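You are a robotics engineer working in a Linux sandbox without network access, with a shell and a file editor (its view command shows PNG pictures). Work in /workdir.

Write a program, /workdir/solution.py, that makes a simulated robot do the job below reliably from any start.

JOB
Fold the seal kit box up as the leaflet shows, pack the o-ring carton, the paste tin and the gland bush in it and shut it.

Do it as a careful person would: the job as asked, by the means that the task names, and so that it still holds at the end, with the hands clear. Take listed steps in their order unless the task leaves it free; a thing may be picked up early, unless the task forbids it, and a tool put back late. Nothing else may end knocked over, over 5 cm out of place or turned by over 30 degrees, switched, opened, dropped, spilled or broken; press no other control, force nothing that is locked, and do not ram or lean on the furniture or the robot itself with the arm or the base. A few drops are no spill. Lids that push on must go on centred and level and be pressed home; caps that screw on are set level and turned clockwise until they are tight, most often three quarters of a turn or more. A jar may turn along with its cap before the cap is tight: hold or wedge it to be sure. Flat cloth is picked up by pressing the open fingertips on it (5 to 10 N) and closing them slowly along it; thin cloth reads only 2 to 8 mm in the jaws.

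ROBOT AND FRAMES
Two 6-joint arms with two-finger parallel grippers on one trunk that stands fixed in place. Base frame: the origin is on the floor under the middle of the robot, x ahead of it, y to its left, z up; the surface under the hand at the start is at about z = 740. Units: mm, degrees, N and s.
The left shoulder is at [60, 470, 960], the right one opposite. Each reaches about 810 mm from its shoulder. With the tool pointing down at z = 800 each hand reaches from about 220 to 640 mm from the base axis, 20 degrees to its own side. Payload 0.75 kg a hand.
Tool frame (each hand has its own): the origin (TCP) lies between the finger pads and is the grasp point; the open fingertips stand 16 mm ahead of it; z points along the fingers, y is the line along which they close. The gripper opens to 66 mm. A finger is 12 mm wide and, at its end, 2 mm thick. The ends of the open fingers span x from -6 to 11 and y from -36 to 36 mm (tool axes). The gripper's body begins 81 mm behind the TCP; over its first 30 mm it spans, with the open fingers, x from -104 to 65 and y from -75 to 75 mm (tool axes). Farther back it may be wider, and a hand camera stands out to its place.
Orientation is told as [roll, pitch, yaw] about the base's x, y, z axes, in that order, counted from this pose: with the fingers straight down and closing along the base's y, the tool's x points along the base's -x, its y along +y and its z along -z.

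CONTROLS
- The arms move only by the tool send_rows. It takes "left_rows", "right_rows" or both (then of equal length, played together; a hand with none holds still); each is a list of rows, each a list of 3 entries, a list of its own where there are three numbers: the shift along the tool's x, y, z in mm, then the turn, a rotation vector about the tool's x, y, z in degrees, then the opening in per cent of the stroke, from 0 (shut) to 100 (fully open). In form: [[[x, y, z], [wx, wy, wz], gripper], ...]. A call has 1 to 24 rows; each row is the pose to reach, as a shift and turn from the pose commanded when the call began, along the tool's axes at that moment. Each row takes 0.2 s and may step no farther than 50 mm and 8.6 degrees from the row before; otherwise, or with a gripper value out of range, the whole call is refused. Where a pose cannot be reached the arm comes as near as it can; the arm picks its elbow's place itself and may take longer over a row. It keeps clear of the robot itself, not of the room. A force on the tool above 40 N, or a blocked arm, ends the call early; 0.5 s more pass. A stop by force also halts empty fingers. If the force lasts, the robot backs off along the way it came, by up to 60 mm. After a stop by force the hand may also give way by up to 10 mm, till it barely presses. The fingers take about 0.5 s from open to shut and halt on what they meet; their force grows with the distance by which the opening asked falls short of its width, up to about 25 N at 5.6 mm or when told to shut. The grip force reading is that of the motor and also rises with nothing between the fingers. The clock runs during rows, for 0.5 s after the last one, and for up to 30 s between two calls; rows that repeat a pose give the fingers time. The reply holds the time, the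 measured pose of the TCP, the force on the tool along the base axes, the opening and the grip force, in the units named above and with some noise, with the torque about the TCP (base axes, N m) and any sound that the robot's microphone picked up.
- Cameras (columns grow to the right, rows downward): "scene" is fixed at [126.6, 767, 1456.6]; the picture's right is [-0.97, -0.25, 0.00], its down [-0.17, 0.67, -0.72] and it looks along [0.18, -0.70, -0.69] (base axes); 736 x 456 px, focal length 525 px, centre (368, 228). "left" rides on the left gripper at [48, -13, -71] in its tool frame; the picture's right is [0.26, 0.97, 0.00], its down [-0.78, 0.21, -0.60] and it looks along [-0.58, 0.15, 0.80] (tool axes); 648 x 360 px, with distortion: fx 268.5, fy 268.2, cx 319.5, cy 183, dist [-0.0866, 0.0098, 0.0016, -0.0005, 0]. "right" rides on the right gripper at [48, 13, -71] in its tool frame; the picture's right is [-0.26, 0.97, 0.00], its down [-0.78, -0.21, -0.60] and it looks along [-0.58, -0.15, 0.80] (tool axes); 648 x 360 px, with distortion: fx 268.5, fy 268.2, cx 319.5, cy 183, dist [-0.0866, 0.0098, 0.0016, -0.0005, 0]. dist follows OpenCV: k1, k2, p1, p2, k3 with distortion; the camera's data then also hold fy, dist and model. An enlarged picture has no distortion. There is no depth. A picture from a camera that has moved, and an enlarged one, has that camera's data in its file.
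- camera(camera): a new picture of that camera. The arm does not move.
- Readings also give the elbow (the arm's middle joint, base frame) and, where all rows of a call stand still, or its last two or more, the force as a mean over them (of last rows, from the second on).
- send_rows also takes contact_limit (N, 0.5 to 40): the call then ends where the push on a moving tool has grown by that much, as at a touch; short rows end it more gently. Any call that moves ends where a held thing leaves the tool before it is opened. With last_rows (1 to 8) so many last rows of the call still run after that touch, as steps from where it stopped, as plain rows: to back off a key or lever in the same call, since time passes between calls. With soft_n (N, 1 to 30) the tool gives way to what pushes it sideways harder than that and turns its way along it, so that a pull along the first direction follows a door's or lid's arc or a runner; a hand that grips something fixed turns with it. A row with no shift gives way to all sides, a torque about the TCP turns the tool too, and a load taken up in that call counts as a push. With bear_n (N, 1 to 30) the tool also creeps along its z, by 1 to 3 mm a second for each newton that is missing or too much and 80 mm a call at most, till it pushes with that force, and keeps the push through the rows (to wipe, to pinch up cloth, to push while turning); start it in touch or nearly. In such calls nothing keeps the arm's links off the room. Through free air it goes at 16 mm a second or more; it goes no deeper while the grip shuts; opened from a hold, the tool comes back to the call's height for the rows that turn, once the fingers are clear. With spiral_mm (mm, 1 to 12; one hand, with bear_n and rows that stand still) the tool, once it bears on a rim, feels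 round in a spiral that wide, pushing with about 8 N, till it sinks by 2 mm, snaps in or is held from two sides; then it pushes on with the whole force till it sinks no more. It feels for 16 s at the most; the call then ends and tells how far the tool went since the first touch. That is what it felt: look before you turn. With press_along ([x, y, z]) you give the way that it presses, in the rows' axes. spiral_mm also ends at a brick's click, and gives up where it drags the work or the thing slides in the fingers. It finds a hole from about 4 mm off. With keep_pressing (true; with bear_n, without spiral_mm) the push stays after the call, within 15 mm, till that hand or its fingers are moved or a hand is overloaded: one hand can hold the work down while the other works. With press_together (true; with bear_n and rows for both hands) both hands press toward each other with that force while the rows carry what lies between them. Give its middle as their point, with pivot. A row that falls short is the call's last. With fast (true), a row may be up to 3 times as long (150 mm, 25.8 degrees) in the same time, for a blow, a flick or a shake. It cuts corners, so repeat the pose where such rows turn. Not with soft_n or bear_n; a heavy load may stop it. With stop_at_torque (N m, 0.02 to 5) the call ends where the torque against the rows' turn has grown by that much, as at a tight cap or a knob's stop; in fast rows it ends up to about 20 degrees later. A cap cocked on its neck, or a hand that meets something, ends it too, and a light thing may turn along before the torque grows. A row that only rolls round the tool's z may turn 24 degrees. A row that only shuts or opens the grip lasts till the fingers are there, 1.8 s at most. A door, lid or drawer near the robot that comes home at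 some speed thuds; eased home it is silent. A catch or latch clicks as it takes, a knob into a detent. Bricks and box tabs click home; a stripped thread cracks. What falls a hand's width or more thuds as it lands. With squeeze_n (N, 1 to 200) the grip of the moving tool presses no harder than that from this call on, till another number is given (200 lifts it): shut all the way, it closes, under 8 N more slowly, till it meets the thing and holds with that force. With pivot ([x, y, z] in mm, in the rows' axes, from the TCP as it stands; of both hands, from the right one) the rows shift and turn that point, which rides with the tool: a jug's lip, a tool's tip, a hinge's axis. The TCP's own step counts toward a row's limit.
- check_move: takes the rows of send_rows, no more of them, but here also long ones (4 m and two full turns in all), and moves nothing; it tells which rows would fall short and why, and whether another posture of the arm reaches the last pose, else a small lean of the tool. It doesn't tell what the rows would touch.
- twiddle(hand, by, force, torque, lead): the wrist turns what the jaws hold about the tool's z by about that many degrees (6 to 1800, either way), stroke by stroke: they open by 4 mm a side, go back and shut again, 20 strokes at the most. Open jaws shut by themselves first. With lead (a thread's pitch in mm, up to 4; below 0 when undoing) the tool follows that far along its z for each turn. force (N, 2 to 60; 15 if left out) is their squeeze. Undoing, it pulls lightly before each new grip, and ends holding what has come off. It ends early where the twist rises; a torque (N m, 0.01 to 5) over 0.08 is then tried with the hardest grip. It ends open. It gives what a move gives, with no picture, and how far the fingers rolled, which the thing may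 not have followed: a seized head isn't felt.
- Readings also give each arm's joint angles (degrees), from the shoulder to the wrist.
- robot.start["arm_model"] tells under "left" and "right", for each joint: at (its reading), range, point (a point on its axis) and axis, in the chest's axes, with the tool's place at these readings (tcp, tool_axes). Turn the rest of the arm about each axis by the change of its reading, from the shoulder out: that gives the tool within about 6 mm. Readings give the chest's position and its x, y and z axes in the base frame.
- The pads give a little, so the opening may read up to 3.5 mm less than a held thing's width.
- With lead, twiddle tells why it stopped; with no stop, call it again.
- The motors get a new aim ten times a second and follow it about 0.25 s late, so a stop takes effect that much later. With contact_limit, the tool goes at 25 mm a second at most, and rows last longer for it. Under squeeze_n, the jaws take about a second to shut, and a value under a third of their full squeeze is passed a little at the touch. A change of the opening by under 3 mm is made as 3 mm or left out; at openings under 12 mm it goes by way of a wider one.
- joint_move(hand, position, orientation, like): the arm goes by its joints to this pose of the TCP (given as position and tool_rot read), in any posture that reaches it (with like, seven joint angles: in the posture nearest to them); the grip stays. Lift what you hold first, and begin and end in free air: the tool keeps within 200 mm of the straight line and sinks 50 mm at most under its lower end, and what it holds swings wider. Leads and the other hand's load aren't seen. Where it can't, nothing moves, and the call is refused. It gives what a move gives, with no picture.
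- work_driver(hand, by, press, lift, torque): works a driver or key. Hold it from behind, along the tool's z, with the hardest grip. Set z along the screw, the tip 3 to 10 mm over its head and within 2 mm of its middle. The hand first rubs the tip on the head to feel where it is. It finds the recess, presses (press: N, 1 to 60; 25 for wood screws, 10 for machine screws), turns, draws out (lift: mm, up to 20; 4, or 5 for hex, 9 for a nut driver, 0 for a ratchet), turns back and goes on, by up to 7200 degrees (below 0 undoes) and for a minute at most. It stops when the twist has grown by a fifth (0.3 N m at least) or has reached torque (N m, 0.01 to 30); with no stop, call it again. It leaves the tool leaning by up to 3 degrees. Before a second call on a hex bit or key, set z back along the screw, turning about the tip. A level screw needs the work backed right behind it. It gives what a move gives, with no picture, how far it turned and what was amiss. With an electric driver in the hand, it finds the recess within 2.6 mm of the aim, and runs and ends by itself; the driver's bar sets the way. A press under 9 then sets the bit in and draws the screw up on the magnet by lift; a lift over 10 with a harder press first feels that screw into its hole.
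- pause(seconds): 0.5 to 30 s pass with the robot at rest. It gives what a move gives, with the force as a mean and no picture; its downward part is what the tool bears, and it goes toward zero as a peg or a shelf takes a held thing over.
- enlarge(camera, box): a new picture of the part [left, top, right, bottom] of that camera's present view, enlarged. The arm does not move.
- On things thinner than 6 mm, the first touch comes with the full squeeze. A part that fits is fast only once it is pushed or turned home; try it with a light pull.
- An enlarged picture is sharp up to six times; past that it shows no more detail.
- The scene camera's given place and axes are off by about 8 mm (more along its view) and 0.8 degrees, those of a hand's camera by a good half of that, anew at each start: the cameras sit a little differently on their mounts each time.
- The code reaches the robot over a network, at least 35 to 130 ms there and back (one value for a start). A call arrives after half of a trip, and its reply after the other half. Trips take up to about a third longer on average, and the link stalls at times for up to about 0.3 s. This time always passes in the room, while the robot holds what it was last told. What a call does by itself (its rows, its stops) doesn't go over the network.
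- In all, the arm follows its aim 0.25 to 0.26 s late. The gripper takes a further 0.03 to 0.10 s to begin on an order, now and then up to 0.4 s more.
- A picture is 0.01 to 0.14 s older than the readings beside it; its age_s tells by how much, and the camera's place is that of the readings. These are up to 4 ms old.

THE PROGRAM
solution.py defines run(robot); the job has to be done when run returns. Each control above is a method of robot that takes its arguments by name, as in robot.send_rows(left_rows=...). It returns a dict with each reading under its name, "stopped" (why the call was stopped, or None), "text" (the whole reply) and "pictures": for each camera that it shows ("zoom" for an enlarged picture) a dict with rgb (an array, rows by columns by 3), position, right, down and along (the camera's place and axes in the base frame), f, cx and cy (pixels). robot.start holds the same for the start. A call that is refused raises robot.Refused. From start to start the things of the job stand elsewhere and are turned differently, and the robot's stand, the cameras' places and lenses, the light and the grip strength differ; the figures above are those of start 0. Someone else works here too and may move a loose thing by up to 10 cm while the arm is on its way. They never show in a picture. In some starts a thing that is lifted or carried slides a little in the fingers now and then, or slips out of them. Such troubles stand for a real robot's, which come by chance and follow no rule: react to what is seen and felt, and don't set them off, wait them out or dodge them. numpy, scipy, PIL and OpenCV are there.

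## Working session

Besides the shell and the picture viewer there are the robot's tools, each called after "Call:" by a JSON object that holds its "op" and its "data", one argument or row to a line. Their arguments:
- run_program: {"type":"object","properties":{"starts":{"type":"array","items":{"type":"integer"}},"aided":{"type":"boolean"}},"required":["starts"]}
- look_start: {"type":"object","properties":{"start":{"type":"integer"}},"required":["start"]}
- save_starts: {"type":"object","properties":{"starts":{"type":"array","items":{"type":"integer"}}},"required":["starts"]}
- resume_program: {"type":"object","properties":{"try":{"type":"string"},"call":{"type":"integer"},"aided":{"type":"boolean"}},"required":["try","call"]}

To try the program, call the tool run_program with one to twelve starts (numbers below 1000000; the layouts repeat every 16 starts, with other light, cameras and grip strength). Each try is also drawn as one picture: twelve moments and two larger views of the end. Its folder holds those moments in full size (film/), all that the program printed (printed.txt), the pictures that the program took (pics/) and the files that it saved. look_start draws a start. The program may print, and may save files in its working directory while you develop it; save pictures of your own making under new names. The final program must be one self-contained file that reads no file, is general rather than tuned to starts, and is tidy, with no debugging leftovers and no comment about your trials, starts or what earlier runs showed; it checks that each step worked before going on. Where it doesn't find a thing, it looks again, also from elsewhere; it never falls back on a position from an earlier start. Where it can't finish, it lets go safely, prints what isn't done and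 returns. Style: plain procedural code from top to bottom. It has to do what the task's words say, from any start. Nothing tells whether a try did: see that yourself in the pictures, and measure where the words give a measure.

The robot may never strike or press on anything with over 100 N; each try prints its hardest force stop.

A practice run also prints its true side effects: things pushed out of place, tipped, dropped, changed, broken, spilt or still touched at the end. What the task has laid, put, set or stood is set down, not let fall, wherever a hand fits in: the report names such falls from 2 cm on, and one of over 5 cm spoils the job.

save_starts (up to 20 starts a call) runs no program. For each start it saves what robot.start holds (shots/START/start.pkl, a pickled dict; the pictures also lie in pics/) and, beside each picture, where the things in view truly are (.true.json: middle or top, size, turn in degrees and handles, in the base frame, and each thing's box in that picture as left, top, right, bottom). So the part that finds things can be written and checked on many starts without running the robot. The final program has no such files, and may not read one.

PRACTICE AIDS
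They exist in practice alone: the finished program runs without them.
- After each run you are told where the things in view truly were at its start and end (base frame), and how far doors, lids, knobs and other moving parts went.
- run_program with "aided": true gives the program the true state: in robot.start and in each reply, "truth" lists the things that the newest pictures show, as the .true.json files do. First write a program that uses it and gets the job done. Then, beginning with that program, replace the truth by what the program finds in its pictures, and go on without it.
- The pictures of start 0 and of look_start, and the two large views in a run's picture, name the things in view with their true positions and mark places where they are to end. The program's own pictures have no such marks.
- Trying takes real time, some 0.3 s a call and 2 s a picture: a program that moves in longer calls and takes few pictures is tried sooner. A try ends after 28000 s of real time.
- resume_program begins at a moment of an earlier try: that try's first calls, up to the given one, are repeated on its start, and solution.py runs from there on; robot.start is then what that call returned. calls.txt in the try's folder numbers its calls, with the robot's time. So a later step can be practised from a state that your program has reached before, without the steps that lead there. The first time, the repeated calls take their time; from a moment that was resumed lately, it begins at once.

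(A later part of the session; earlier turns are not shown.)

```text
truly, at the start (base frame, mm): seal kit box middle [370.0, 236.0, 741.0], turned -4.0 degrees; o-ring carton middle [361.0, -25.0, 750.0], turned 69.0 degrees; seal kit box inside top [370.0, 238.0, 743.0], turned -4.0 degrees; paste tin middle [570.0, -27.0, 749.0], turned -74.0 degrees; gland bush middle [451.0, -92.0, 750.0], turned -108.0 degrees; seal kit box back wall middle [377.0, 343.0, 741.0], turned to -0.0 degrees (shut 90.0, open 0.0); jack ram middle [482.0, -207.0, 820.0], turned -90.0 degrees; seal kit box right side middle [482.0, 229.0, 741.0], turned to 0.0 degrees (shut 90.0, open 0.0); seal kit box left side middle [258.0, 244.0, 741.0], turned to -0.0 degrees (shut 90.0, open 0.0); wiper ring middle [394.0, -209.0, 769.0], turned -90.0 degrees; seal kit box front wall middle [363.0, 129.0, 741.0], turned to -0.0 degrees (shut 90.0, open 0.0); seal kit box right back ear middle [489.0, 336.0, 741.0], turned to 0.0 degrees (shut 90.0, open 0.0); seal kit box left back ear middle [266.0, 350.0, 741.0], turned to 0.0 degrees (shut 90.0, open 0.0); seal kit box wall top middle [361.0, 101.0, 741.0], turned to -0.0 degrees (shut 90.0, open 0.0); seal kit box inner wall middle [359.0, 72.0, 741.0], turned to -0.0 degrees (shut 90.0, open 0.0); seal kit box right front ear middle [475.0, 122.0, 741.0], turned to -0.0 degrees (shut 90.0, open 0.0)
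truly, at the end (base frame, mm): seal kit box middle [347.0, 116.0, 741.0], turned 8.0 degrees; tank o-ring middle [382.0, -304.0, 769.0], turned -90.0 degrees; jack ram middle [482.0, -207.0, 820.0], turned -90.0 degrees; top nut middle [474.0, -299.0, 771.0], turned -90.0 degrees; wiper ring middle [394.0, -209.0, 769.0], turned -90.0 degrees; ram cylinder middle [566.0, -307.0, 805.0], turned -90.0 degrees; seal kit box back wall middle [336.0, 198.0, 767.0], turned to 87.6 degrees (shut 90.0, open 0.0); jack parts board middle [474.0, -259.0, 755.0], turned -90.0 degrees; seal kit box left back ear middle [279.0, 186.0, 767.0], turned to 89.5 degrees (shut 90.0, open 0.0); jack base middle [489.0, -490.0, 788.0], turned -90.0 degrees; oil tank middle [562.0, -217.0, 808.0], turned -90.0 degrees; seal kit box lid middle [346.0, 123.0, 791.0], turned to 93.7 degrees (shut 90.0, open 0.0); seal kit box right lid wing middle [427.0, 132.0, 771.0], turned to 92.7 degrees (shut 90.0, open 0.0); seal kit box right side middle [433.0, 128.0, 767.0], turned to 89.7 degrees (shut 90.0, open 0.0); seal kit box left lid wing middle [266.0, 109.0, 771.0], turned to 93.0 degrees (shut 90.0, open 0.0); seal kit box left side middle [261.0, 104.0, 767.0], turned to 89.7 degrees (shut 90.0, open 0.0)
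truly, parts that move: seal kit box back wall turns from 90 (shut) to 0 (open) degrees: -0 at the start, -0.8 to 90.9 on the way, 87.6 at the end; seal kit box right side turns from 90 (shut) to 0 (open) degrees: 0 at the start, 0 to 150.1 on the way, 89.7 at the end; seal kit box left side turns from 90 (shut) to 0 (open) degrees: -0 at the start, -0 to 148.6 on the way, 89.7 at the end; seal kit box front wall turns from 90 (shut) to 0 (open) degrees: -0 at the start, -2.9 to 90.6 on the way, 89.4 at the end; seal kit box right back ear turns from 90 (shut) to 0 (open) degrees: 0 at the start, -34.6 to 148.6 on the way, 89.5 at the end; seal kit box left back ear turns from 90 (shut) to 0 (open) degrees: 0 at the start, -29.9 to 148.6 on the way, 89.5 at the end; seal kit box wall top turns from 90 (shut) to 0 (open) degrees: -0 at the start, -0.2 to 97.4 on the way, 88.4 at the end; seal kit box inner wall turns from 90 (shut) to 0 (open) degrees: -0 at the start, -0 to 110.1 on the way, 90.8 at the end
The box is folded, packed and shut.

start 1016: the program ran to its end; ended at 1624 s after 697 calls; force stops 0; side effects: none; picture: runs/086_start1016/film.png
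truly, at the start (base frame, mm): seal kit box middle [327.0, 69.0, 741.0], turned 11.0 degrees; o-ring carton middle [529.0, -208.0, 750.0], turned 18.0 degrees; seal kit box inside top [326.0, 71.0, 743.0], turned 11.0 degrees; paste tin middle [356.0, -185.0, 749.0], turned -154.0 degrees; gland bush middle [249.0, -192.0, 750.0], turned -139.0 degrees; jack ram middle [382.0, -307.0, 820.0], turned -90.0 degrees; oil tank middle [462.0, -317.0, 808.0], turned -90.0 degrees; wiper ring middle [294.0, -309.0, 769.0], turned -90.0 degrees; ram cylinder middle [466.0, -407.0, 805.0], turned -90.0 degrees; top nut middle [374.0, -399.0, 771.0], turned -90.0 degrees; jack parts board middle [374.0, -359.0, 755.0], turned -90.0 degrees; tank o-ring middle [282.0, -404.0, 769.0], turned -90.0 degrees; seal kit box left side middle [216.0, 48.0, 741.0], turned to 0.0 degrees (shut 90.0, open 0.0); seal kit box back wall middle [307.0, 175.0, 741.0], turned to -0.0 degrees (shut 90.0, open 0.0); seal kit box inner wall middle [357.0, -92.0, 741.0], turned to -0.0 degrees (shut 90.0, open 0.0); seal kit box left back ear middle [197.0, 153.0, 741.0], turned to 0.0 degrees (shut 90.0, open 0.0)
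truly, at the end (base frame, mm): seal kit box inside top [347.0, 64.0, 743.0], turned 8.0 degrees; jack ram middle [382.0, -307.0, 820.0], turned -90.0 degrees; oil tank middle [462.0, -317.0, 808.0], turned -90.0 degrees; ram cylinder middle [466.0, -407.0, 805.0], turned -90.0 degrees; top nut middle [374.0, -399.0, 771.0], turned -90.0 degrees; tank o-ring middle [282.0, -404.0, 769.0], turned -90.0 degrees; wiper ring middle [294.0, -309.0, 769.0], turned -90.0 degrees; jack parts board middle [374.0, -359.0, 755.0], turned -90.0 degrees; seal kit box back wall middle [336.0, 144.0, 767.0], turned to 87.7 degrees (shut 90.0, open 0.0); jack base middle [389.0, -590.0, 788.0], turned -90.0 degrees; seal kit box left back ear middle [279.0, 132.0, 767.0], turned to 89.5 degrees (shut 90.0, open 0.0); seal kit box leaflet middle [608.0, 183.0, 873.0], turned -86.0 degrees; seal kit box lid middle [346.0, 69.0, 789.0], turned to 94.8 degrees (shut 90.0, open 0.0); seal kit box right lid wing middle [429.0, 78.0, 769.0], turned to 88.0 degrees (shut 90.0, open 0.0); seal kit box right side middle [433.0, 74.0, 767.0], turned to 89.7 degrees (shut 90.0, open 0.0); seal kit box wall top middle [358.0, -16.0, 792.0], turned to 90.9 degrees (shut 90.0, open 0.0)
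truly, parts that move: seal kit box left side turns from 90 (shut) to 0 (open) degrees: 0 at the start, 0 to 149.7 on the way, 89.7 at the end; seal kit box back wall turns from 90 (shut) to 0 (open) degrees: -0 at the start, -1 to 90.5 on the way, 87.7 at the end; seal kit box inner wall turns from 90 (shut) to 0 (open) degrees: -0 at the start, -0 to 109.9 on the way, 88.3 at the end; seal kit box left back ear turns from 90 (shut) to 0 (open) degrees: 0 at the start, -32.5 to 148.2 on the way, 89.5 at the end; seal kit box front wall turns from 90 (shut) to 0 (open) degrees: -0 at the start, -1.7 to 90.6 on the way, 89.4 at the end; seal kit box right back ear turns from 90 (shut) to 0 (open) degrees: 0 at the start, -30.7 to 148.8 on the way, 89.5 at the end; seal kit box right side turns from 90 (shut) to 0 (open) degrees: 0 at the start, 0 to 149.2 on the way, 89.7 at the end; seal kit box lid turns from 90 (shut) to 0 (open) degrees: 0 at the start, -2 to 94.9 on the way, 94.8 at the end
The box is folded, packed and shut.

start 1017: the program ran to its end; ended at 1823 s after 672 calls; force stops 0; side effects: none; picture: runs/086_start1017/film.png
truly, at the start (base frame, mm): seal kit box middle [432.0, 154.0, 741.0], turned -6.0 degrees; o-ring carton middle [434.0, -125.0, 750.0], turned 94.0 degrees; seal kit box inside top [433.0, 155.0, 743.0], turned -6.0 degrees; paste tin middle [294.0, -25.0, 749.0], turned 124.0 degrees; gland bush middle [618.0, -99.0, 750.0], turned -25.0 degrees; jack ram middle [432.0, -257.0, 820.0], turned -90.0 degrees; seal kit box left side middle [321.0, 166.0, 741.0], turned to 0.0 degrees (shut 90.0, open 0.0); wiper ring middle [344.0, -259.0, 769.0], turned -90.0 degrees; seal kit box left front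 ear middle [310.0, 59.0, 741.0], turned to -0.0 degrees (shut 90.0, open 0.0); seal kit box front wall middle [421.0, 47.0, 741.0], turned to -0.0 degrees (shut 90.0, open 0.0); seal kit box left back ear middle [333.0, 272.0, 741.0], turned to 0.0 degrees (shut 90.0, open 0.0); seal kit box wall top middle [418.0, 18.0, 741.0], turned to -0.0 degrees (shut 90.0, open 0.0); oil tank middle [512.0, -267.0, 808.0], turned -90.0 degrees; seal kit box inner wall middle [415.0, -10.0, 741.0], turned to -0.0 degrees (shut 90.0, open 0.0); seal kit box back wall middle [444.0, 260.0, 741.0], turned to -0.0 degrees (shut 90.0, open 0.0); tank o-ring middle [332.0, -354.0, 769.0], turned -90.0 degrees
truly, at the end (base frame, mm): seal kit box inside top [404.0, 59.0, 743.0], turned 21.0 degrees; jack ram middle [432.0, -257.0, 820.0], turned -90.0 degrees; tank o-ring middle [332.0, -354.0, 769.0], turned -90.0 degrees; top nut middle [424.0, -349.0, 771.0], turned -90.0 degrees; wiper ring middle [344.0, -259.0, 769.0], turned -90.0 degrees; ram cylinder middle [516.0, -357.0, 805.0], turned -90.0 degrees; oil tank middle [512.0, -267.0, 808.0], turned -90.0 degrees; jack parts board middle [424.0, -309.0, 755.0], turned -90.0 degrees; jack base middle [439.0, -540.0, 788.0], turned -90.0 degrees; seal kit box back wall middle [375.0, 135.0, 767.0], turned to 87.7 degrees (shut 90.0, open 0.0); seal kit box left back ear middle [322.0, 110.0, 767.0], turned to 89.5 degrees (shut 90.0, open 0.0); seal kit box lid middle [402.0, 64.0, 789.0], turned to 94.8 degrees (shut 90.0, open 0.0); seal kit box right lid wing middle [480.0, 91.0, 769.0], turned to 88.0 degrees (shut 90.0, open 0.0); seal kit box right side middle [485.0, 88.0, 767.0], turned to 89.7 degrees (shut 90.0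, open 0.0)
truly, parts that move: seal kit box left side turns from 90 (shut) to 0 (open) degrees: 0 at the start, 0 to 149.3 on the way, 89.7 at the end; seal kit box left front ear turns from 90 (shut) to 0 (open) degrees: -0 at the start, -31 to 147.8 on the way, 89.6 at the end; seal kit box front wall turns from 90 (shut) to 0 (open) degrees: -0 at the start, -3.7 to 90.6 on the way, 89.4 at the end; seal kit box left back ear turns from 90 (shut) to 0 (open) degrees: 0 at the start, -31.5 to 147.5 on the way, 89.5 at the end; seal kit box wall top turns from 90 (shut) to 0 (open) degrees: -0 at the start, -1.1 to 96.2 on the way, 88.2 at the end; seal kit box inner wall turns from 90 (shut) to 0 (open) degrees: -0 at the start, -0 to 110.2 on the way, 91 at the end; seal kit box back wall turns from 90 (shut) to 0 (open) degrees: -0 at the start, -1.2 to 91 on the way, 87.7 at the end; seal kit box lid turns from 90 (shut) to 0 (open) degrees: 0 at the start, -1.6 to 94.9 on the way, 94.8 at the end
The box is folded, packed and shut.

start 1018: the program ran to its end; ended at 1581 s after 658 calls; force stops 0; side effects: none; picture: runs/086_start1018/film.png
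truly, at the start (base frame, mm): seal kit box middle [325.0, 134.0, 741.0], turned 11.0 degrees; o-ring carton middle [391.0, -115.0, 750.0], turned -22.0 degrees; seal kit box inside top [324.0, 136.0, 743.0], turned 11.0 degrees; paste tin middle [417.0, -201.0, 749.0], turned -70.0 degrees; gland bush middle [538.0, -41.0, 750.0], turned 58.0 degrees; jack ram middle [432.0, -307.0, 820.0], turned -90.0 degrees; seal kit box back wall middle [305.0, 239.0, 741.0], turned to -0.0 degrees (shut 90.0, open 0.0); seal kit box right back ear middle [415.0, 260.0, 741.0], turned to 0.0 degrees (shut 90.0, open 0.0); seal kit box right side middle [435.0, 155.0, 741.0], turned to 0.0 degrees (shut 90.0, open 0.0); seal kit box inner wall middle [355.0, -28.0, 741.0], turned to -0.0 degrees (shut 90.0, open 0.0); wiper ring middle [344.0, -309.0, 769.0], turned -90.0 degrees; seal kit box wall top middle [350.0, 0.0, 741.0], turned to -0.0 degrees (shut 90.0, open 0.0); seal kit box lid middle [286.0, 340.0, 741.0], turned to -0.0 degrees (shut 90.0, open 0.0); seal kit box right lid wing middle [386.0, 362.0, 741.0], turned to 0.0 degrees (shut 90.0, open 0.0); seal kit box front wall middle [345.0, 29.0, 741.0], turned to -0.0 degrees (shut 90.0, open 0.0); seal kit box left front ear middle [234.0, 8.0, 741.0], turned to -0.0 degrees (shut 90.0, open 0.0)
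truly, at the end (base frame, mm): seal kit box middle [349.0, 56.0, 741.0], turned 8.0 degrees; jack ram middle [432.0, -307.0, 820.0], turned -90.0 degrees; tank o-ring middle [332.0, -404.0, 769.0], turned -90.0 degrees; wiper ring middle [344.0, -309.0, 769.0], turned -90.0 degrees; top nut middle [424.0, -399.0, 771.0], turned -90.0 degrees; oil tank middle [512.0, -317.0, 808.0], turned -90.0 degrees; ram cylinder middle [516.0, -407.0, 805.0], turned -90.0 degrees; jack parts board middle [424.0, -359.0, 755.0], turned -90.0 degrees; seal kit box back wall middle [337.0, 138.0, 767.0], turned to 87.7 degrees (shut 90.0, open 0.0); seal kit box left back ear middle [280.0, 125.0, 767.0], turned to 89.5 degrees (shut 90.0, open 0.0); jack base middle [439.0, -590.0, 788.0], turned -90.0 degrees; seal kit box lid middle [348.0, 63.0, 789.0], turned to 94.6 degrees (shut 90.0, open 0.0); seal kit box right lid wing middle [429.0, 72.0, 770.0], turned to 91.9 degrees (shut 90.0, open 0.0); seal kit box leaflet middle [678.0, 232.0, 873.0], turned -86.0 degrees; seal kit box right side middle [434.0, 68.0, 767.0], turned to 89.9 degrees (shut 90.0, open 0.0); seal kit box left lid wing middle [268.0, 49.0, 770.0], turned to 92.4 degrees (shut 90.0, open 0.0)
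truly, parts that move: seal kit box back wall turns from 90 (shut) to 0 (open) degrees: -0 at the start, -0.9 to 90.5 on the way, 87.7 at the end; seal kit box right back ear turns from 90 (shut) to 0 (open) degrees: 0 at the start, -36.7 to 147.6 on the way, 89.5 at the end; seal kit box right side turns from 90 (shut) to 0 (open) degrees: 0 at the start, 0 to 150.4 on the way, 89.9 at the end; seal kit box inner wall turns from 90 (shut) to 0 (open) degrees: -0 at the start, -0 to 109.9 on the way, 90 at the end; seal kit box wall top turns from 90 (shut) to 0 (open) degrees: -0 at the start, -0.2 to 97.8 on the way, 89.2 at the end; seal kit box lid turns from 90 (shut) to 0 (open) degrees: -0 at the start, -2.2 to 94.8 on the way, 94.6 at the end; seal kit box right lid wing turns from 90 (shut) to 0 (open) degrees: 0 at the start, 0 to 157.7 on the way, 91.9 at the end; seal kit box front wall turns from 90 (shut) to 0 (open) degrees: -0 at the start, -5 to 90.6 on the way, 89.4 at the end
The box is folded, packed and shut.

start 1019: the program ran to its end; ended at 1743 s after 740 calls; force stops 0; side effects: none; picture: runs/086_start1019/film.png
truly, at the start (base frame, mm): seal kit box middle [429.0, 153.0, 741.0], turned 0.0 degrees; o-ring carton middle [336.0, -106.0, 750.0], turned -105.0 degrees; seal kit box inside top [429.0, 155.0, 743.0], turned 0.0 degrees; paste tin middle [562.0, -99.0, 749.0], turned 111.0 degrees; gland bush middle [432.0, -113.0, 750.0], turned 32.0 degrees; seal kit box back wall middle [429.0, 260.0, 741.0], turned to -0.0 degrees (shut 90.0, open 0.0); seal kit box left back ear middle [317.0, 260.0, 741.0], turned to 0.0 degrees (shut 90.0, open 0.0); seal kit box right back ear middle [541.0, 259.0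, 741.0], turned to 0.0 degrees (shut 90.0, open 0.0); seal kit box left side middle [317.0, 154.0, 741.0], turned to 0.0 degrees (shut 90.0, open 0.0); seal kit box lid middle [430.0, 362.0, 741.0], turned to 0.0 degrees (shut 90.0, open 0.0); seal kit box right side middle [541.0, 152.0, 741.0], turned to 0.0 degrees (shut 90.0, open 0.0); seal kit box inner wall middle [428.0, -12.0, 741.0], turned to -0.0 degrees (shut 90.0, open 0.0); seal kit box left lid wing middle [328.0, 366.0, 741.0], turned to 0.0 degrees (shut 90.0, open 0.0); jack ram middle [432.0, -307.0, 820.0], turned -90.0 degrees; seal kit box wall top middle [428.0, 17.0, 741.0], turned to -0.0 degrees (shut 90.0, open 0.0); seal kit box left front ear middle [316.0, 46.0, 741.0], turned to -0.0 degrees (shut 90.0, open 0.0)
truly, at the end (base frame, mm): seal kit box middle [392.0, 95.0, 741.0], turned 6.0 degrees; seal kit box inside top [391.0, 97.0, 743.0], turned 6.0 degrees; jack ram middle [432.0, -307.0, 820.0], turned -90.0 degrees; tank o-ring middle [332.0, -404.0, 769.0], turned -90.0 degrees; wiper ring middle [344.0, -309.0, 769.0], turned -90.0 degrees; top nut middle [424.0, -399.0, 771.0], turned -90.0 degrees; oil tank middle [512.0, -317.0, 808.0], turned -90.0 degrees; ram cylinder middle [516.0, -407.0, 805.0], turned -90.0 degrees; jack parts board middle [424.0, -359.0, 755.0], turned -90.0 degrees; seal kit box back wall middle [384.0, 177.0, 767.0], turned to 87.7 degrees (shut 90.0, open 0.0); seal kit box left back ear middle [326.0, 167.0, 767.0], turned to 89.5 degrees (shut 90.0, open 0.0); seal kit box lid middle [391.0, 102.0, 789.0], turned to 94.8 degrees (shut 90.0, open 0.0); jack base middle [439.0, -590.0, 788.0], turned -90.0 degrees; seal kit box left lid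 wing middle [309.0, 92.0, 769.0], turned to 88.3 degrees (shut 90.0, open 0.0); seal kit box left side middle [305.0, 87.0, 767.0], turned to 89.7 degrees (shut 90.0, open 0.0); seal kit box right lid wing middle [472.0, 108.0, 769.0], turned to 90.8 degrees (shut 90.0, open 0.0)
truly, parts that move: seal kit box back wall turns from 90 (shut) to 0 (open) degrees: -0 at the start, -0.8 to 91 on the way, 87.7 at the end; seal kit box left back ear turns from 90 (shut) to 0 (open) degrees: 0 at the start, -35.3 to 147.9 on the way, 89.5 at the end; seal kit box right back ear turns from 90 (shut) to 0 (open) degrees: 0 at the start, -38.4 to 148.3 on the way, 89.5 at the end; seal kit box left side turns from 90 (shut) to 0 (open) degrees: 0 at the start, 0 to 150.1 on the way, 89.7 at the end; seal kit box lid turns from 90 (shut) to 0 (open) degrees: 0 at the start, -2.3 to 94.9 on the way, 94.8 at the end; seal kit box right side turns from 90 (shut) to 0 (open) degrees: 0 at the start, 0 to 150.7 on the way, 89.7 at the end; seal kit box inner wall turns from 90 (shut) to 0 (open) degrees: -0 at the start, -0 to 108.7 on the way, 89 at the end; seal kit box left lid wing turns from 90 (shut) to 0 (open) degrees: 0 at the start, 0 to 149.5 on the way, 88.3 at the end
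The box is folded, packed and shut.

start 1020: the program ran to its end; ended at 1612 s after 666 calls; force stops 0; side effects: none; picture: runs/086_start1020/film.png
truly, at the start (base frame, mm): seal kit box middle [312.0, 55.0, 741.0], turned -3.0 degrees; o-ring carton middle [492.0, -113.0, 750.0], turned -86.0 degrees; seal kit box inside top [312.0, 57.0, 743.0], turned -3.0 degrees; paste tin middle [343.0, -240.0, 749.0], turned -52.0 degrees; gland bush middle [261.0, -166.0, 750.0], turned -93.0 degrees; jack ram middle [432.0, -407.0, 820.0], turned -90.0 degrees; oil tank middle [512.0, -417.0, 808.0], turned -90.0 degrees; wiper ring middle [344.0, -409.0, 769.0], turned -90.0 degrees; seal kit box inner wall middle [302.0, -109.0, 741.0], turned to -0.0 degrees (shut 90.0, open 0.0); seal kit box right front ear middle [417.0, -58.0, 741.0], turned to -0.0 degrees (shut 90.0, open 0.0); seal kit box left side middle [200.0, 62.0, 741.0], turned to -0.0 degrees (shut 90.0, open 0.0); seal kit box wall top middle [304.0, -81.0, 741.0], turned to -0.0 degrees (shut 90.0, open 0.0); seal kit box front wall middle [306.0, -52.0, 741.0], turned to -0.0 degrees (shut 90.0, open 0.0); jack parts board middle [424.0, -459.0, 755.0], turned -90.0 degrees; seal kit box back wall middle [318.0, 162.0, 741.0], turned to -0.0 degrees (shut 90.0, open 0.0); seal kit box left front ear middle [194.0, -46.0, 741.0], turned to -0.0 degrees (shut 90.0, open 0.0)
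truly, at the end (base frame, mm): seal kit box inside top [347.0, 61.0, 743.0], turned 9.0 degrees; jack ram middle [432.0, -407.0, 820.0], turned -90.0 degrees; wiper ring middle [344.0, -409.0, 769.0], turned -90.0 degrees; oil tank middle [512.0, -417.0, 808.0], turned -90.0 degrees; tank o-ring middle [332.0, -504.0, 769.0], turned -90.0 degrees; top nut middle [424.0, -499.0, 771.0], turned -90.0 degrees; jack parts board middle [424.0, -459.0, 755.0], turned -90.0 degrees; ram cylinder middle [516.0, -507.0, 805.0], turned -90.0 degrees; seal kit box back wall middle [335.0, 141.0, 767.0], turned to 87.7 degrees (shut 90.0, open 0.0); seal kit box left back ear middle [278.0, 128.0, 767.0], turned to 89.5 degrees (shut 90.0, open 0.0); seal kit box lid middle [346.0, 67.0, 789.0], turned to 94.8 degrees (shut 90.0, open 0.0); seal kit box right lid wing middle [428.0, 77.0, 769.0], turned to 88.6 degrees (shut 90.0, open 0.0); seal kit box right side middle [433.0, 73.0, 767.0], turned to 89.7 degrees (shut 90.0, open 0.0); seal kit box left lid wing middle [265.0, 52.0, 769.0], turned to 89.2 degrees (shut 90.0, open 0.0)
truly, parts that move: seal kit box inner wall turns from 90 (shut) to 0 (open) degrees: -0 at the start, -0 to 109 on the way, 87.7 at the end; seal kit box right front ear turns from 90 (shut) to 0 (open) degrees: -0 at the start, -30 to 148 on the way, 89.6 at the end; seal kit box left side turns from 90 (shut) to 0 (open) degrees: -0 at the start, -0 to 149 on the way, 89.7 at the end; seal kit box wall top turns from 90 (shut) to 0 (open) degrees: -0 at the start, -0.5 to 97.2 on the way, 91.5 at the end; seal kit box front wall turns from 90 (shut) to 0 (open) degrees: -0 at the start, -0.9 to 90.6 on the way, 89.4 at the end; seal kit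 box back wall turns from 90 (shut) to 0 (open) degrees: -0 at the start, -1.3 to 90.5 on the way, 87.7 at the end; seal kit box left front ear turns from 90 (shut) to 0 (open) degrees: -0 at the start, -30 to 147.6 on the way, 89.6 at the end; seal kit box right side turns from 90 (shut) to 0 (open) degrees: 0 at the start, 0 to 149.2 on the way, 89.7 at the end
The box is folded, packed and shut.

start 1021: the program ran to its end; ended at 1582 s after 652 calls; force stops 0; side effects: none; picture: runs/086_start1021/film.png
truly, at the start (base frame, mm): seal kit box middle [353.0, 116.0, 741.0], turned 35.0 degrees; o-ring carton middle [440.0, -203.0, 750.0], turned 92.0 degrees; seal kit box inside top [352.0, 118.0, 743.0], turned 35.0 degrees; paste tin middle [565.0, -158.0, 749.0], turned 178.0 degrees; gland bush middle [251.0, -144.0, 750.0], turned -137.0 degrees; jack ram middle [432.0, -307.0, 820.0], turned -90.0 degrees; seal kit box left side middle [261.0, 52.0, 741.0], turned to 0.0 degrees (shut 90.0, open 0.0); seal kit box back wall middle [292.0, 204.0, 741.0], turned to -0.0 degrees (shut 90.0, open 0.0); seal kit box front wall middle [415.0, 29.0, 741.0], turned to -0.0 degrees (shut 90.0, open 0.0); wiper ring middle [344.0, -309.0, 769.0], turned -90.0 degrees; seal kit box right side middle [445.0, 181.0, 741.0], turned to -0.0 degrees (shut 90.0, open 0.0); seal kit box left back ear middle [200.0, 140.0, 741.0], turned to 0.0 degrees (shut 90.0, open 0.0); seal kit box left front ear middle [323.0, -36.0, 741.0], turned to -0.0 degrees (shut 90.0, open 0.0); seal kit box wall top middle [431.0, 5.0, 741.0], turned to -0.0 degrees (shut 90.0, open 0.0); seal kit box right back ear middle [384.0, 268.0, 741.0], turned to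 0.0 degrees (shut 90.0, open 0.0); seal kit box right front ear middle [507.0, 93.0, 741.0], turned to -0.0 degrees (shut 90.0, open 0.0)
truly, at the end (base frame, mm): seal kit box inside top [352.0, 63.0, 743.0], turned 9.0 degrees; jack ram middle [432.0, -307.0, 820.0], turned -90.0 degrees; tank o-ring middle [332.0, -404.0, 769.0], turned -90.0 degrees; wiper ring middle [344.0, -309.0, 769.0], turned -90.0 degrees; top nut middle [424.0, -399.0, 771.0], turned -90.0 degrees; oil tank middle [512.0, -317.0, 808.0], turned -90.0 degrees; ram cylinder middle [516.0, -407.0, 805.0], turned -90.0 degrees; jack parts board middle [424.0, -359.0, 755.0], turned -90.0 degrees; seal kit box back wall middle [340.0, 143.0, 767.0], turned to 87.8 degrees (shut 90.0, open 0.0); seal kit box left back ear middle [284.0, 131.0, 767.0], turned to 89.5 degrees (shut 90.0, open 0.0); jack base middle [439.0, -590.0, 788.0], turned -90.0 degrees; seal kit box lid middle [352.0, 69.0, 789.0], turned to 94.6 degrees (shut 90.0, open 0.0); seal kit box right lid wing middle [434.0, 78.0, 769.0], turned to 88.0 degrees (shut 90.0, open 0.0); seal kit box right side middle [438.0, 75.0, 767.0], turned to 89.7 degrees (shut 90.0, open 0.0); seal kit box left lid wing middle [271.0, 54.0, 769.0], turned to 89.0 degrees (shut 90.0, open 0.0); seal kit box leaflet middle [661.0, 186.0, 873.0], turned -94.0 degrees
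truly, parts that move: seal kit box left side turns from 90 (shut) to 0 (open) degrees: 0 at the start, 0 to 149.2 on the way, 89.7 at the end; seal kit box back wall turns from 90 (shut) to 0 (open) degrees: -0 at the start, -1.1 to 91.2 on the way, 87.8 at the end; seal kit box front wall turns from 90 (shut) to 0 (open) degrees: -0 at the start, -2 to 90.5 on the way, 89.4 at the end; seal kit box right side turns from 90 (shut) to 0 (open) degrees: -0 at the start, -0 to 149.7 on the way, 89.7 at the end; seal kit box left back ear turns from 90 (shut) to 0 (open) degrees: 0 at the start, -31.7 to 148.2 on the way, 89.5 at the end; seal kit box left front ear turns from 90 (shut) to 0 (open) degrees: -0 at the start, -31.3 to 148.5 on the way, 89.6 at the end; seal kit box wall top turns from 90 (shut) to 0 (open) degrees: -0 at the start, -0.2 to 94 on the way, 87.5 at the end; seal kit box right back ear turns from 90 (shut) to 0 (open) degrees: 0 at the start, -33.3 to 148.4 on the way, 89.5 at the end
The box is folded, packed and shut.

start 1022: the program ran to its end; ended at 1577 s after 672 calls; force stops 0; side effects: none; picture: runs/086_start1022/film.png
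truly, at the start (base frame, mm): seal kit box middle [400.0, 202.0, 741.0], turned 26.0 degrees; o-ring carton middle [377.0, -64.0, 750.0], turned -127.0 degrees; seal kit box inside top [400.0, 203.0, 743.0], turned 26.0 degrees; paste tin middle [477.0, -72.0, 749.0], turned -98.0 degrees; gland bush middle [516.0, 11.0, 750.0], turned 177.0 degrees; jack ram middle [432.0, -207.0, 820.0], turned -90.0 degrees; wiper ring middle [344.0, -209.0, 769.0], turned -90.0 degrees; seal kit box left side middle [300.0, 152.0, 741.0], turned to 0.0 degrees (shut 90.0, open 0.0); seal kit box left front ear middle [347.0, 56.0, 741.0], turned to -0.0 degrees (shut 90.0, open 0.0); seal kit box left back ear middle [253.0, 248.0, 741.0], turned to 0.0 degrees (shut 90.0, open 0.0); seal kit box front wall middle [448.0, 105.0, 741.0], turned to -0.0 degrees (shut 90.0, open 0.0); oil tank middle [512.0, -217.0, 808.0], turned -90.0 degrees; seal kit box back wall middle [353.0, 298.0, 741.0], turned to -0.0 degrees (shut 90.0, open 0.0); tank o-ring middle [332.0, -304.0, 769.0], turned -90.0 degrees; seal kit box wall top middle [460.0, 80.0, 741.0], turned to -0.0 degrees (shut 90.0, open 0.0); seal kit box inner wall middle [473.0, 54.0, 741.0], turned to -0.0 degrees (shut 90.0, open 0.0)
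truly, at the end (base frame, mm): seal kit box inside top [336.0, 75.0, 743.0], turned 13.0 degrees; tank o-ring middle [332.0, -304.0, 769.0], turned -90.0 degrees; jack ram middle [432.0, -207.0, 820.0], turned -90.0 degrees; top nut middle [424.0, -299.0, 771.0], turned -90.0 degrees; ram cylinder middle [516.0, -307.0, 805.0], turned -90.0 degrees; wiper ring middle [344.0, -209.0, 769.0], turned -90.0 degrees; jack parts board middle [424.0, -259.0, 755.0], turned -90.0 degrees; oil tank middle [512.0, -217.0, 808.0], turned -90.0 degrees; jack base middle [439.0, -490.0, 788.0], turned -90.0 degrees; seal kit box back wall middle [317.0, 154.0, 767.0], turned to 87.7 degrees (shut 90.0, open 0.0); seal kit box left back ear middle [261.0, 136.0, 767.0], turned to 89.5 degrees (shut 90.0, open 0.0); seal kit box lid middle [334.0, 80.0, 789.0], turned to 94.8 degrees (shut 90.0, open 0.0); seal kit box right lid wing middle [415.0, 97.0, 769.0], turned to 89.4 degrees (shut 90.0, open 0.0); seal kit box right side middle [420.0, 94.0, 767.0], turned to 89.7 degrees (shut 90.0, open 0.0); clevis pin middle [330.0, -662.0, 775.0], turned -90.0 degrees; pump plunger middle [452.0, -658.0, 786.0], turned -90.0 degrees
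truly, parts that move: seal kit box left side turns from 90 (shut) to 0 (open) degrees: 0 at the start, 0 to 151.9 on the way, 90.1 at the end; seal kit box left front ear turns from 90 (shut) to 0 (open) degrees: -0 at the start, -42.3 to 148.4 on the way, 89.6 at the end; seal kit box left back ear turns from 90 (shut) to 0 (open) degrees: 0 at the start, -42.8 to 148.4 on the way, 89.5 at the end; seal kit box front wall turns from 90 (shut) to 0 (open) degrees: -0 at the start, -4 to 90.6 on the way, 89.4 at the end; seal kit box back wall turns from 90 (shut) to 0 (open) degrees: -0 at the start, -1 to 91 on the way, 87.7 at the end; seal kit box wall top turns from 90 (shut) to 0 (open) degrees: -0 at the start, -0.5 to 97 on the way, 88.4 at the end; seal kit box inner wall turns from 90 (shut) to 0 (open) degrees: -0 at the start, -0 to 110.2 on the way, 90.8 at the end; seal kit box left lid wing turns from 90 (shut) to 0 (open) degrees: 0 at the start, 0 to 148 on the way, 88.1 at the end
The box is folded, packed and shut.

start 1023: the program ran to its end; ended at 1562 s after 653 calls; force stops 0; side effects: none; picture: runs/086_start1023/film.png
truly, at the start (base frame, mm): seal kit box middle [354.0, 189.0, 741.0], turned -17.0 degrees; o-ring carton middle [281.0, -55.0, 750.0], turned 119.0 degrees; seal kit box inside top [354.0, 191.0, 743.0], turned -17.0 degrees; paste tin middle [442.0, -172.0, 749.0], turned 145.0 degrees; gland bush middle [302.0, -160.0, 750.0], turned 80.0 degrees; seal kit box back wall middle [385.0, 292.0, 741.0], turned to -0.0 degrees (shut 90.0, open 0.0); seal kit box right back ear middle [492.0, 259.0, 741.0], turned to 0.0 degrees (shut 90.0, open 0.0); seal kit box right side middle [461.0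, 156.0, 741.0], turned to 0.0 degrees (shut 90.0, open 0.0); seal kit box lid middle [415.0, 389.0, 741.0], turned to 0.0 degrees (shut 90.0, open 0.0); seal kit box right lid wing middle [513.0, 363.0, 741.0], turned to 0.0 degrees (shut 90.0, open 0.0); seal kit box leaflet middle [650.0, 174.0, 873.0], turned -89.0 degrees; seal kit box left back ear middle [278.0, 324.0, 741.0], turned to 0.0 degrees (shut 90.0, open 0.0); jack ram middle [382.0, -307.0, 820.0], turned -90.0 degrees; seal kit box left side middle [246.0, 222.0, 741.0], turned to 0.0 degrees (shut 90.0, open 0.0); seal kit box left lid wing middle [319.0, 422.0, 741.0], turned to 0.0 degrees (shut 90.0, open 0.0); seal kit box inner wall middle [305.0, 32.0, 741.0], turned to -0.0 degrees (shut 90.0, open 0.0)
truly, at the end (base frame, mm): seal kit box middle [412.0, 79.0, 741.0], turned 6.0 degrees; seal kit box inside top [412.0, 81.0, 743.0], turned 6.0 degrees; jack ram middle [382.0, -307.0, 820.0], turned -90.0 degrees; oil tank middle [462.0, -317.0, 808.0], turned -90.0 degrees; ram cylinder middle [466.0, -407.0, 805.0], turned -90.0 degrees; top nut middle [374.0, -399.0, 771.0], turned -90.0 degrees; tank o-ring middle [282.0, -404.0, 769.0], turned -90.0 degrees; wiper ring middle [294.0, -309.0, 769.0], turned -90.0 degrees; jack parts board middle [374.0, -359.0, 755.0], turned -90.0 degrees; seal kit box left back ear middle [346.0, 152.0, 767.0], turned to 89.5 degrees (shut 90.0, open 0.0); seal kit box back wall middle [404.0, 162.0, 767.0], turned to 87.7 degrees (shut 90.0, open 0.0); jack base middle [389.0, -590.0, 788.0], turned -90.0 degrees; seal kit box lid middle [411.0, 86.0, 789.0], turned to 94.8 degrees (shut 90.0, open 0.0); seal kit box left lid wing middle [329.0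, 76.0, 769.0], turned to 88.0 degrees (shut 90.0, open 0.0); seal kit box left side middle [326.0, 71.0, 767.0], turned to 89.7 degrees (shut 90.0, open 0.0); seal kit box right lid wing middle [494.0, 92.0, 769.0], turned to 88.0 degrees (shut 90.0, open 0.0)
truly, parts that move: seal kit box back wall turns from 90 (shut) to 0 (open) degrees: -0 at the start, -1 to 90.5 on the way, 87.7 at the end; seal kit box right back ear turns from 90 (shut) to 0 (open) degrees: 0 at the start, -32.2 to 147.8 on the way, 89.5 at the end; seal kit box right side turns from 90 (shut) to 0 (open) degrees: 0 at the start, 0 to 149.6 on the way, 89.7 at the end; seal kit box lid turns from 90 (shut) to 0 (open) degrees: 0 at the start, -1.9 to 94.9 on the way, 94.8 at the end; seal kit box right lid wing turns from 90 (shut) to 0 (open) degrees: 0 at the start, 0 to 151.1 on the way, 88 at the end; seal kit box left back ear turns from 90 (shut) to 0 (open) degrees: 0 at the start, -35.2 to 148.2 on the way, 89.5 at the end; seal kit box left side turns from 90 (shut) to 0 (open) degrees: 0 at the start, 0 to 150 on the way, 89.7 at the end; seal kit box left lid wing turns from 90 (shut) to 0 (open) degrees: 0 at the start, 0 to 149.8 on the way, 88 at the end
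The box is folded, packed and shut.
```

```bash
cd /workdir; cmp solution.py tmp/final_v2.py && cmp solution.py runs/086_start1012/solution.py && echo same; cat > tmp/endpics.py <<'EOF'
import sys, glob, cv2, numpy as np
ims=[]
for r in sorted(glob.glob(f"/workdir/runs/{sys.argv[1]}_*")):
    im=cv2.imread(sorted(glob.glob(r+"/film/*.png"))[-1]); im=cv2.resize(im,(480,297),interpolation=cv2.INTER_AREA)
    cv2.putText(im,r.split("start")[1],(5,22),0,0.8,(0,0,255),2); ims.append(im)
ims+=[ims[0]*0]*(-len(ims)%3)
cv2.imwrite("/workdir/tmp/a.png",np.vstack([np.hstack(ims[i:i+3]) for i in range(0,len(ims),3)]))
EOF
python3 tmp/endpics.py 086; ls runs/086_start1012/pics | grep png | tail -22 | tr '\n' ' '
```

```text
same
642_zoom.png 645_right.png 655_zoom.png 657_zoom.png 661_right.png 674_zoom.png 676_zoom.png 679_right.png 681_right.png 683_right.png 700_zoom.png 702_zoom.png 705_right.png 707_right.png 709_right.png 721_zoom.png 723_zoom.png 726_right.png 759_zoom.png 761_zoom.png 764_right.png 767_left.png 
```

View /workdir/tmp/a.png

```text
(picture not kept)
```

```bash
cd /workdir; cat > tmp/traypics.py <<'EOF'
import sys, glob, cv2, numpy as np
ims=[]
for r in sorted(glob.glob(f"/workdir/runs/{sys.argv[1]}_*")):
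    fs=sorted(glob.glob(r+"/pics/*.png"),key=lambda f:int(f.split("/")[-1].split("_")[0]))
    z=max(i for i,f in enumerate(fs) if "zoom" in f)
    while "zoom" in fs[z-1]: z-=1
    im=cv2.resize(cv2.imread(fs[z-1]),(432,240),interpolation=cv2.INTER_AREA)
    cv2.putText(im,r.split("start")[1],(5,22),0,0.8,(0,0,255),2); ims.append(im)
ims+=[ims[0]*0]*(-len(ims)%3)
cv2.imwrite("/workdir/tmp/b.png",np.vstack([np.hstack(ims[i:i+3]) for i in range(0,len(ims),3)]))
EOF
python3 tmp/traypics.py 086; cat runs/086_*/printed.txt | sort | uniq -c
```

```text
     12 The box is folded, packed and shut.
      1 Trouble while folding the sides up: there is no place on the bench where the hands can do the next step.
```

View /workdir/tmp/b.png

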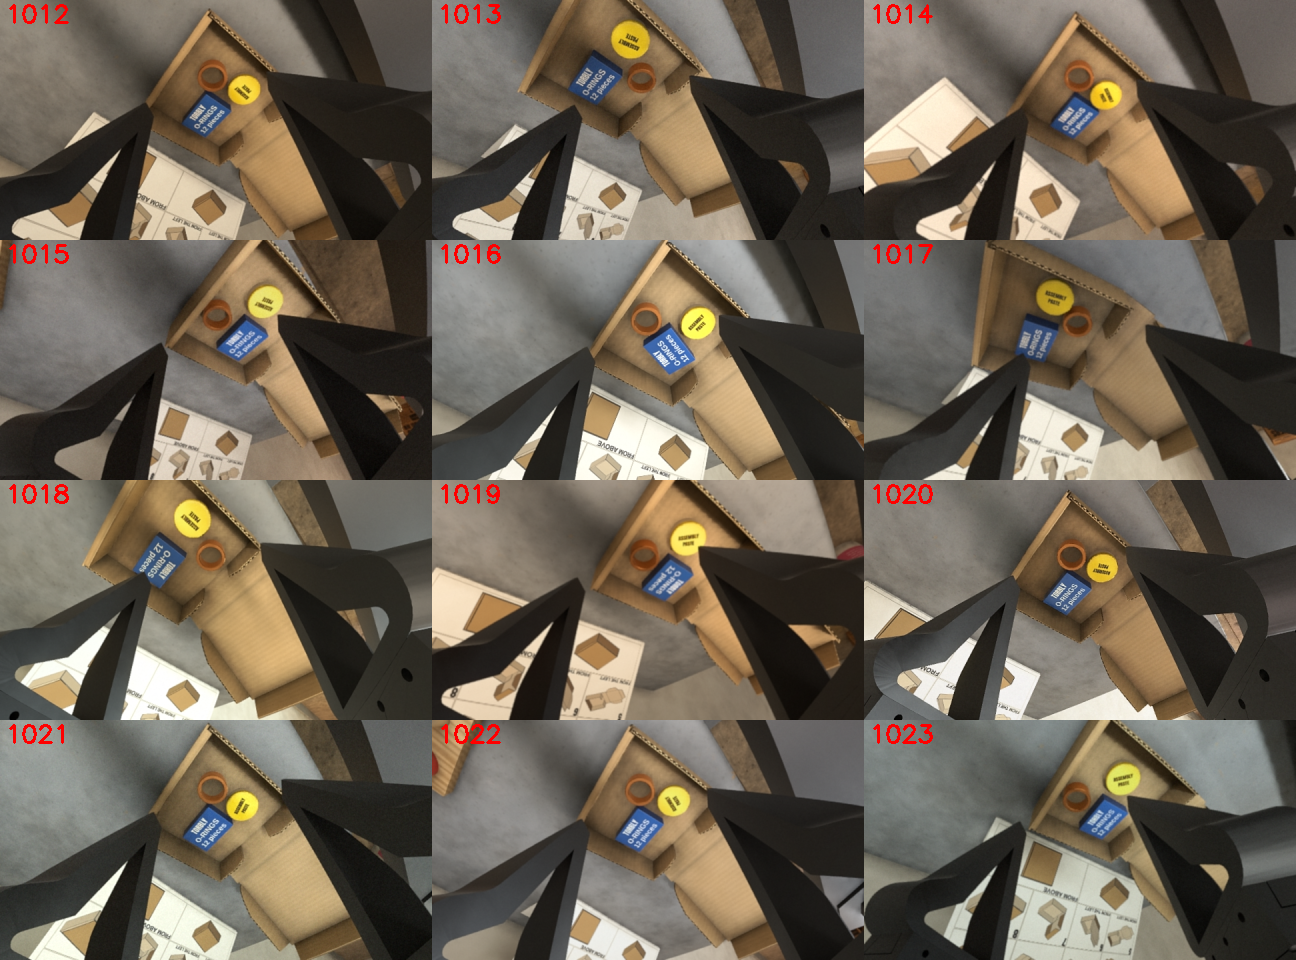

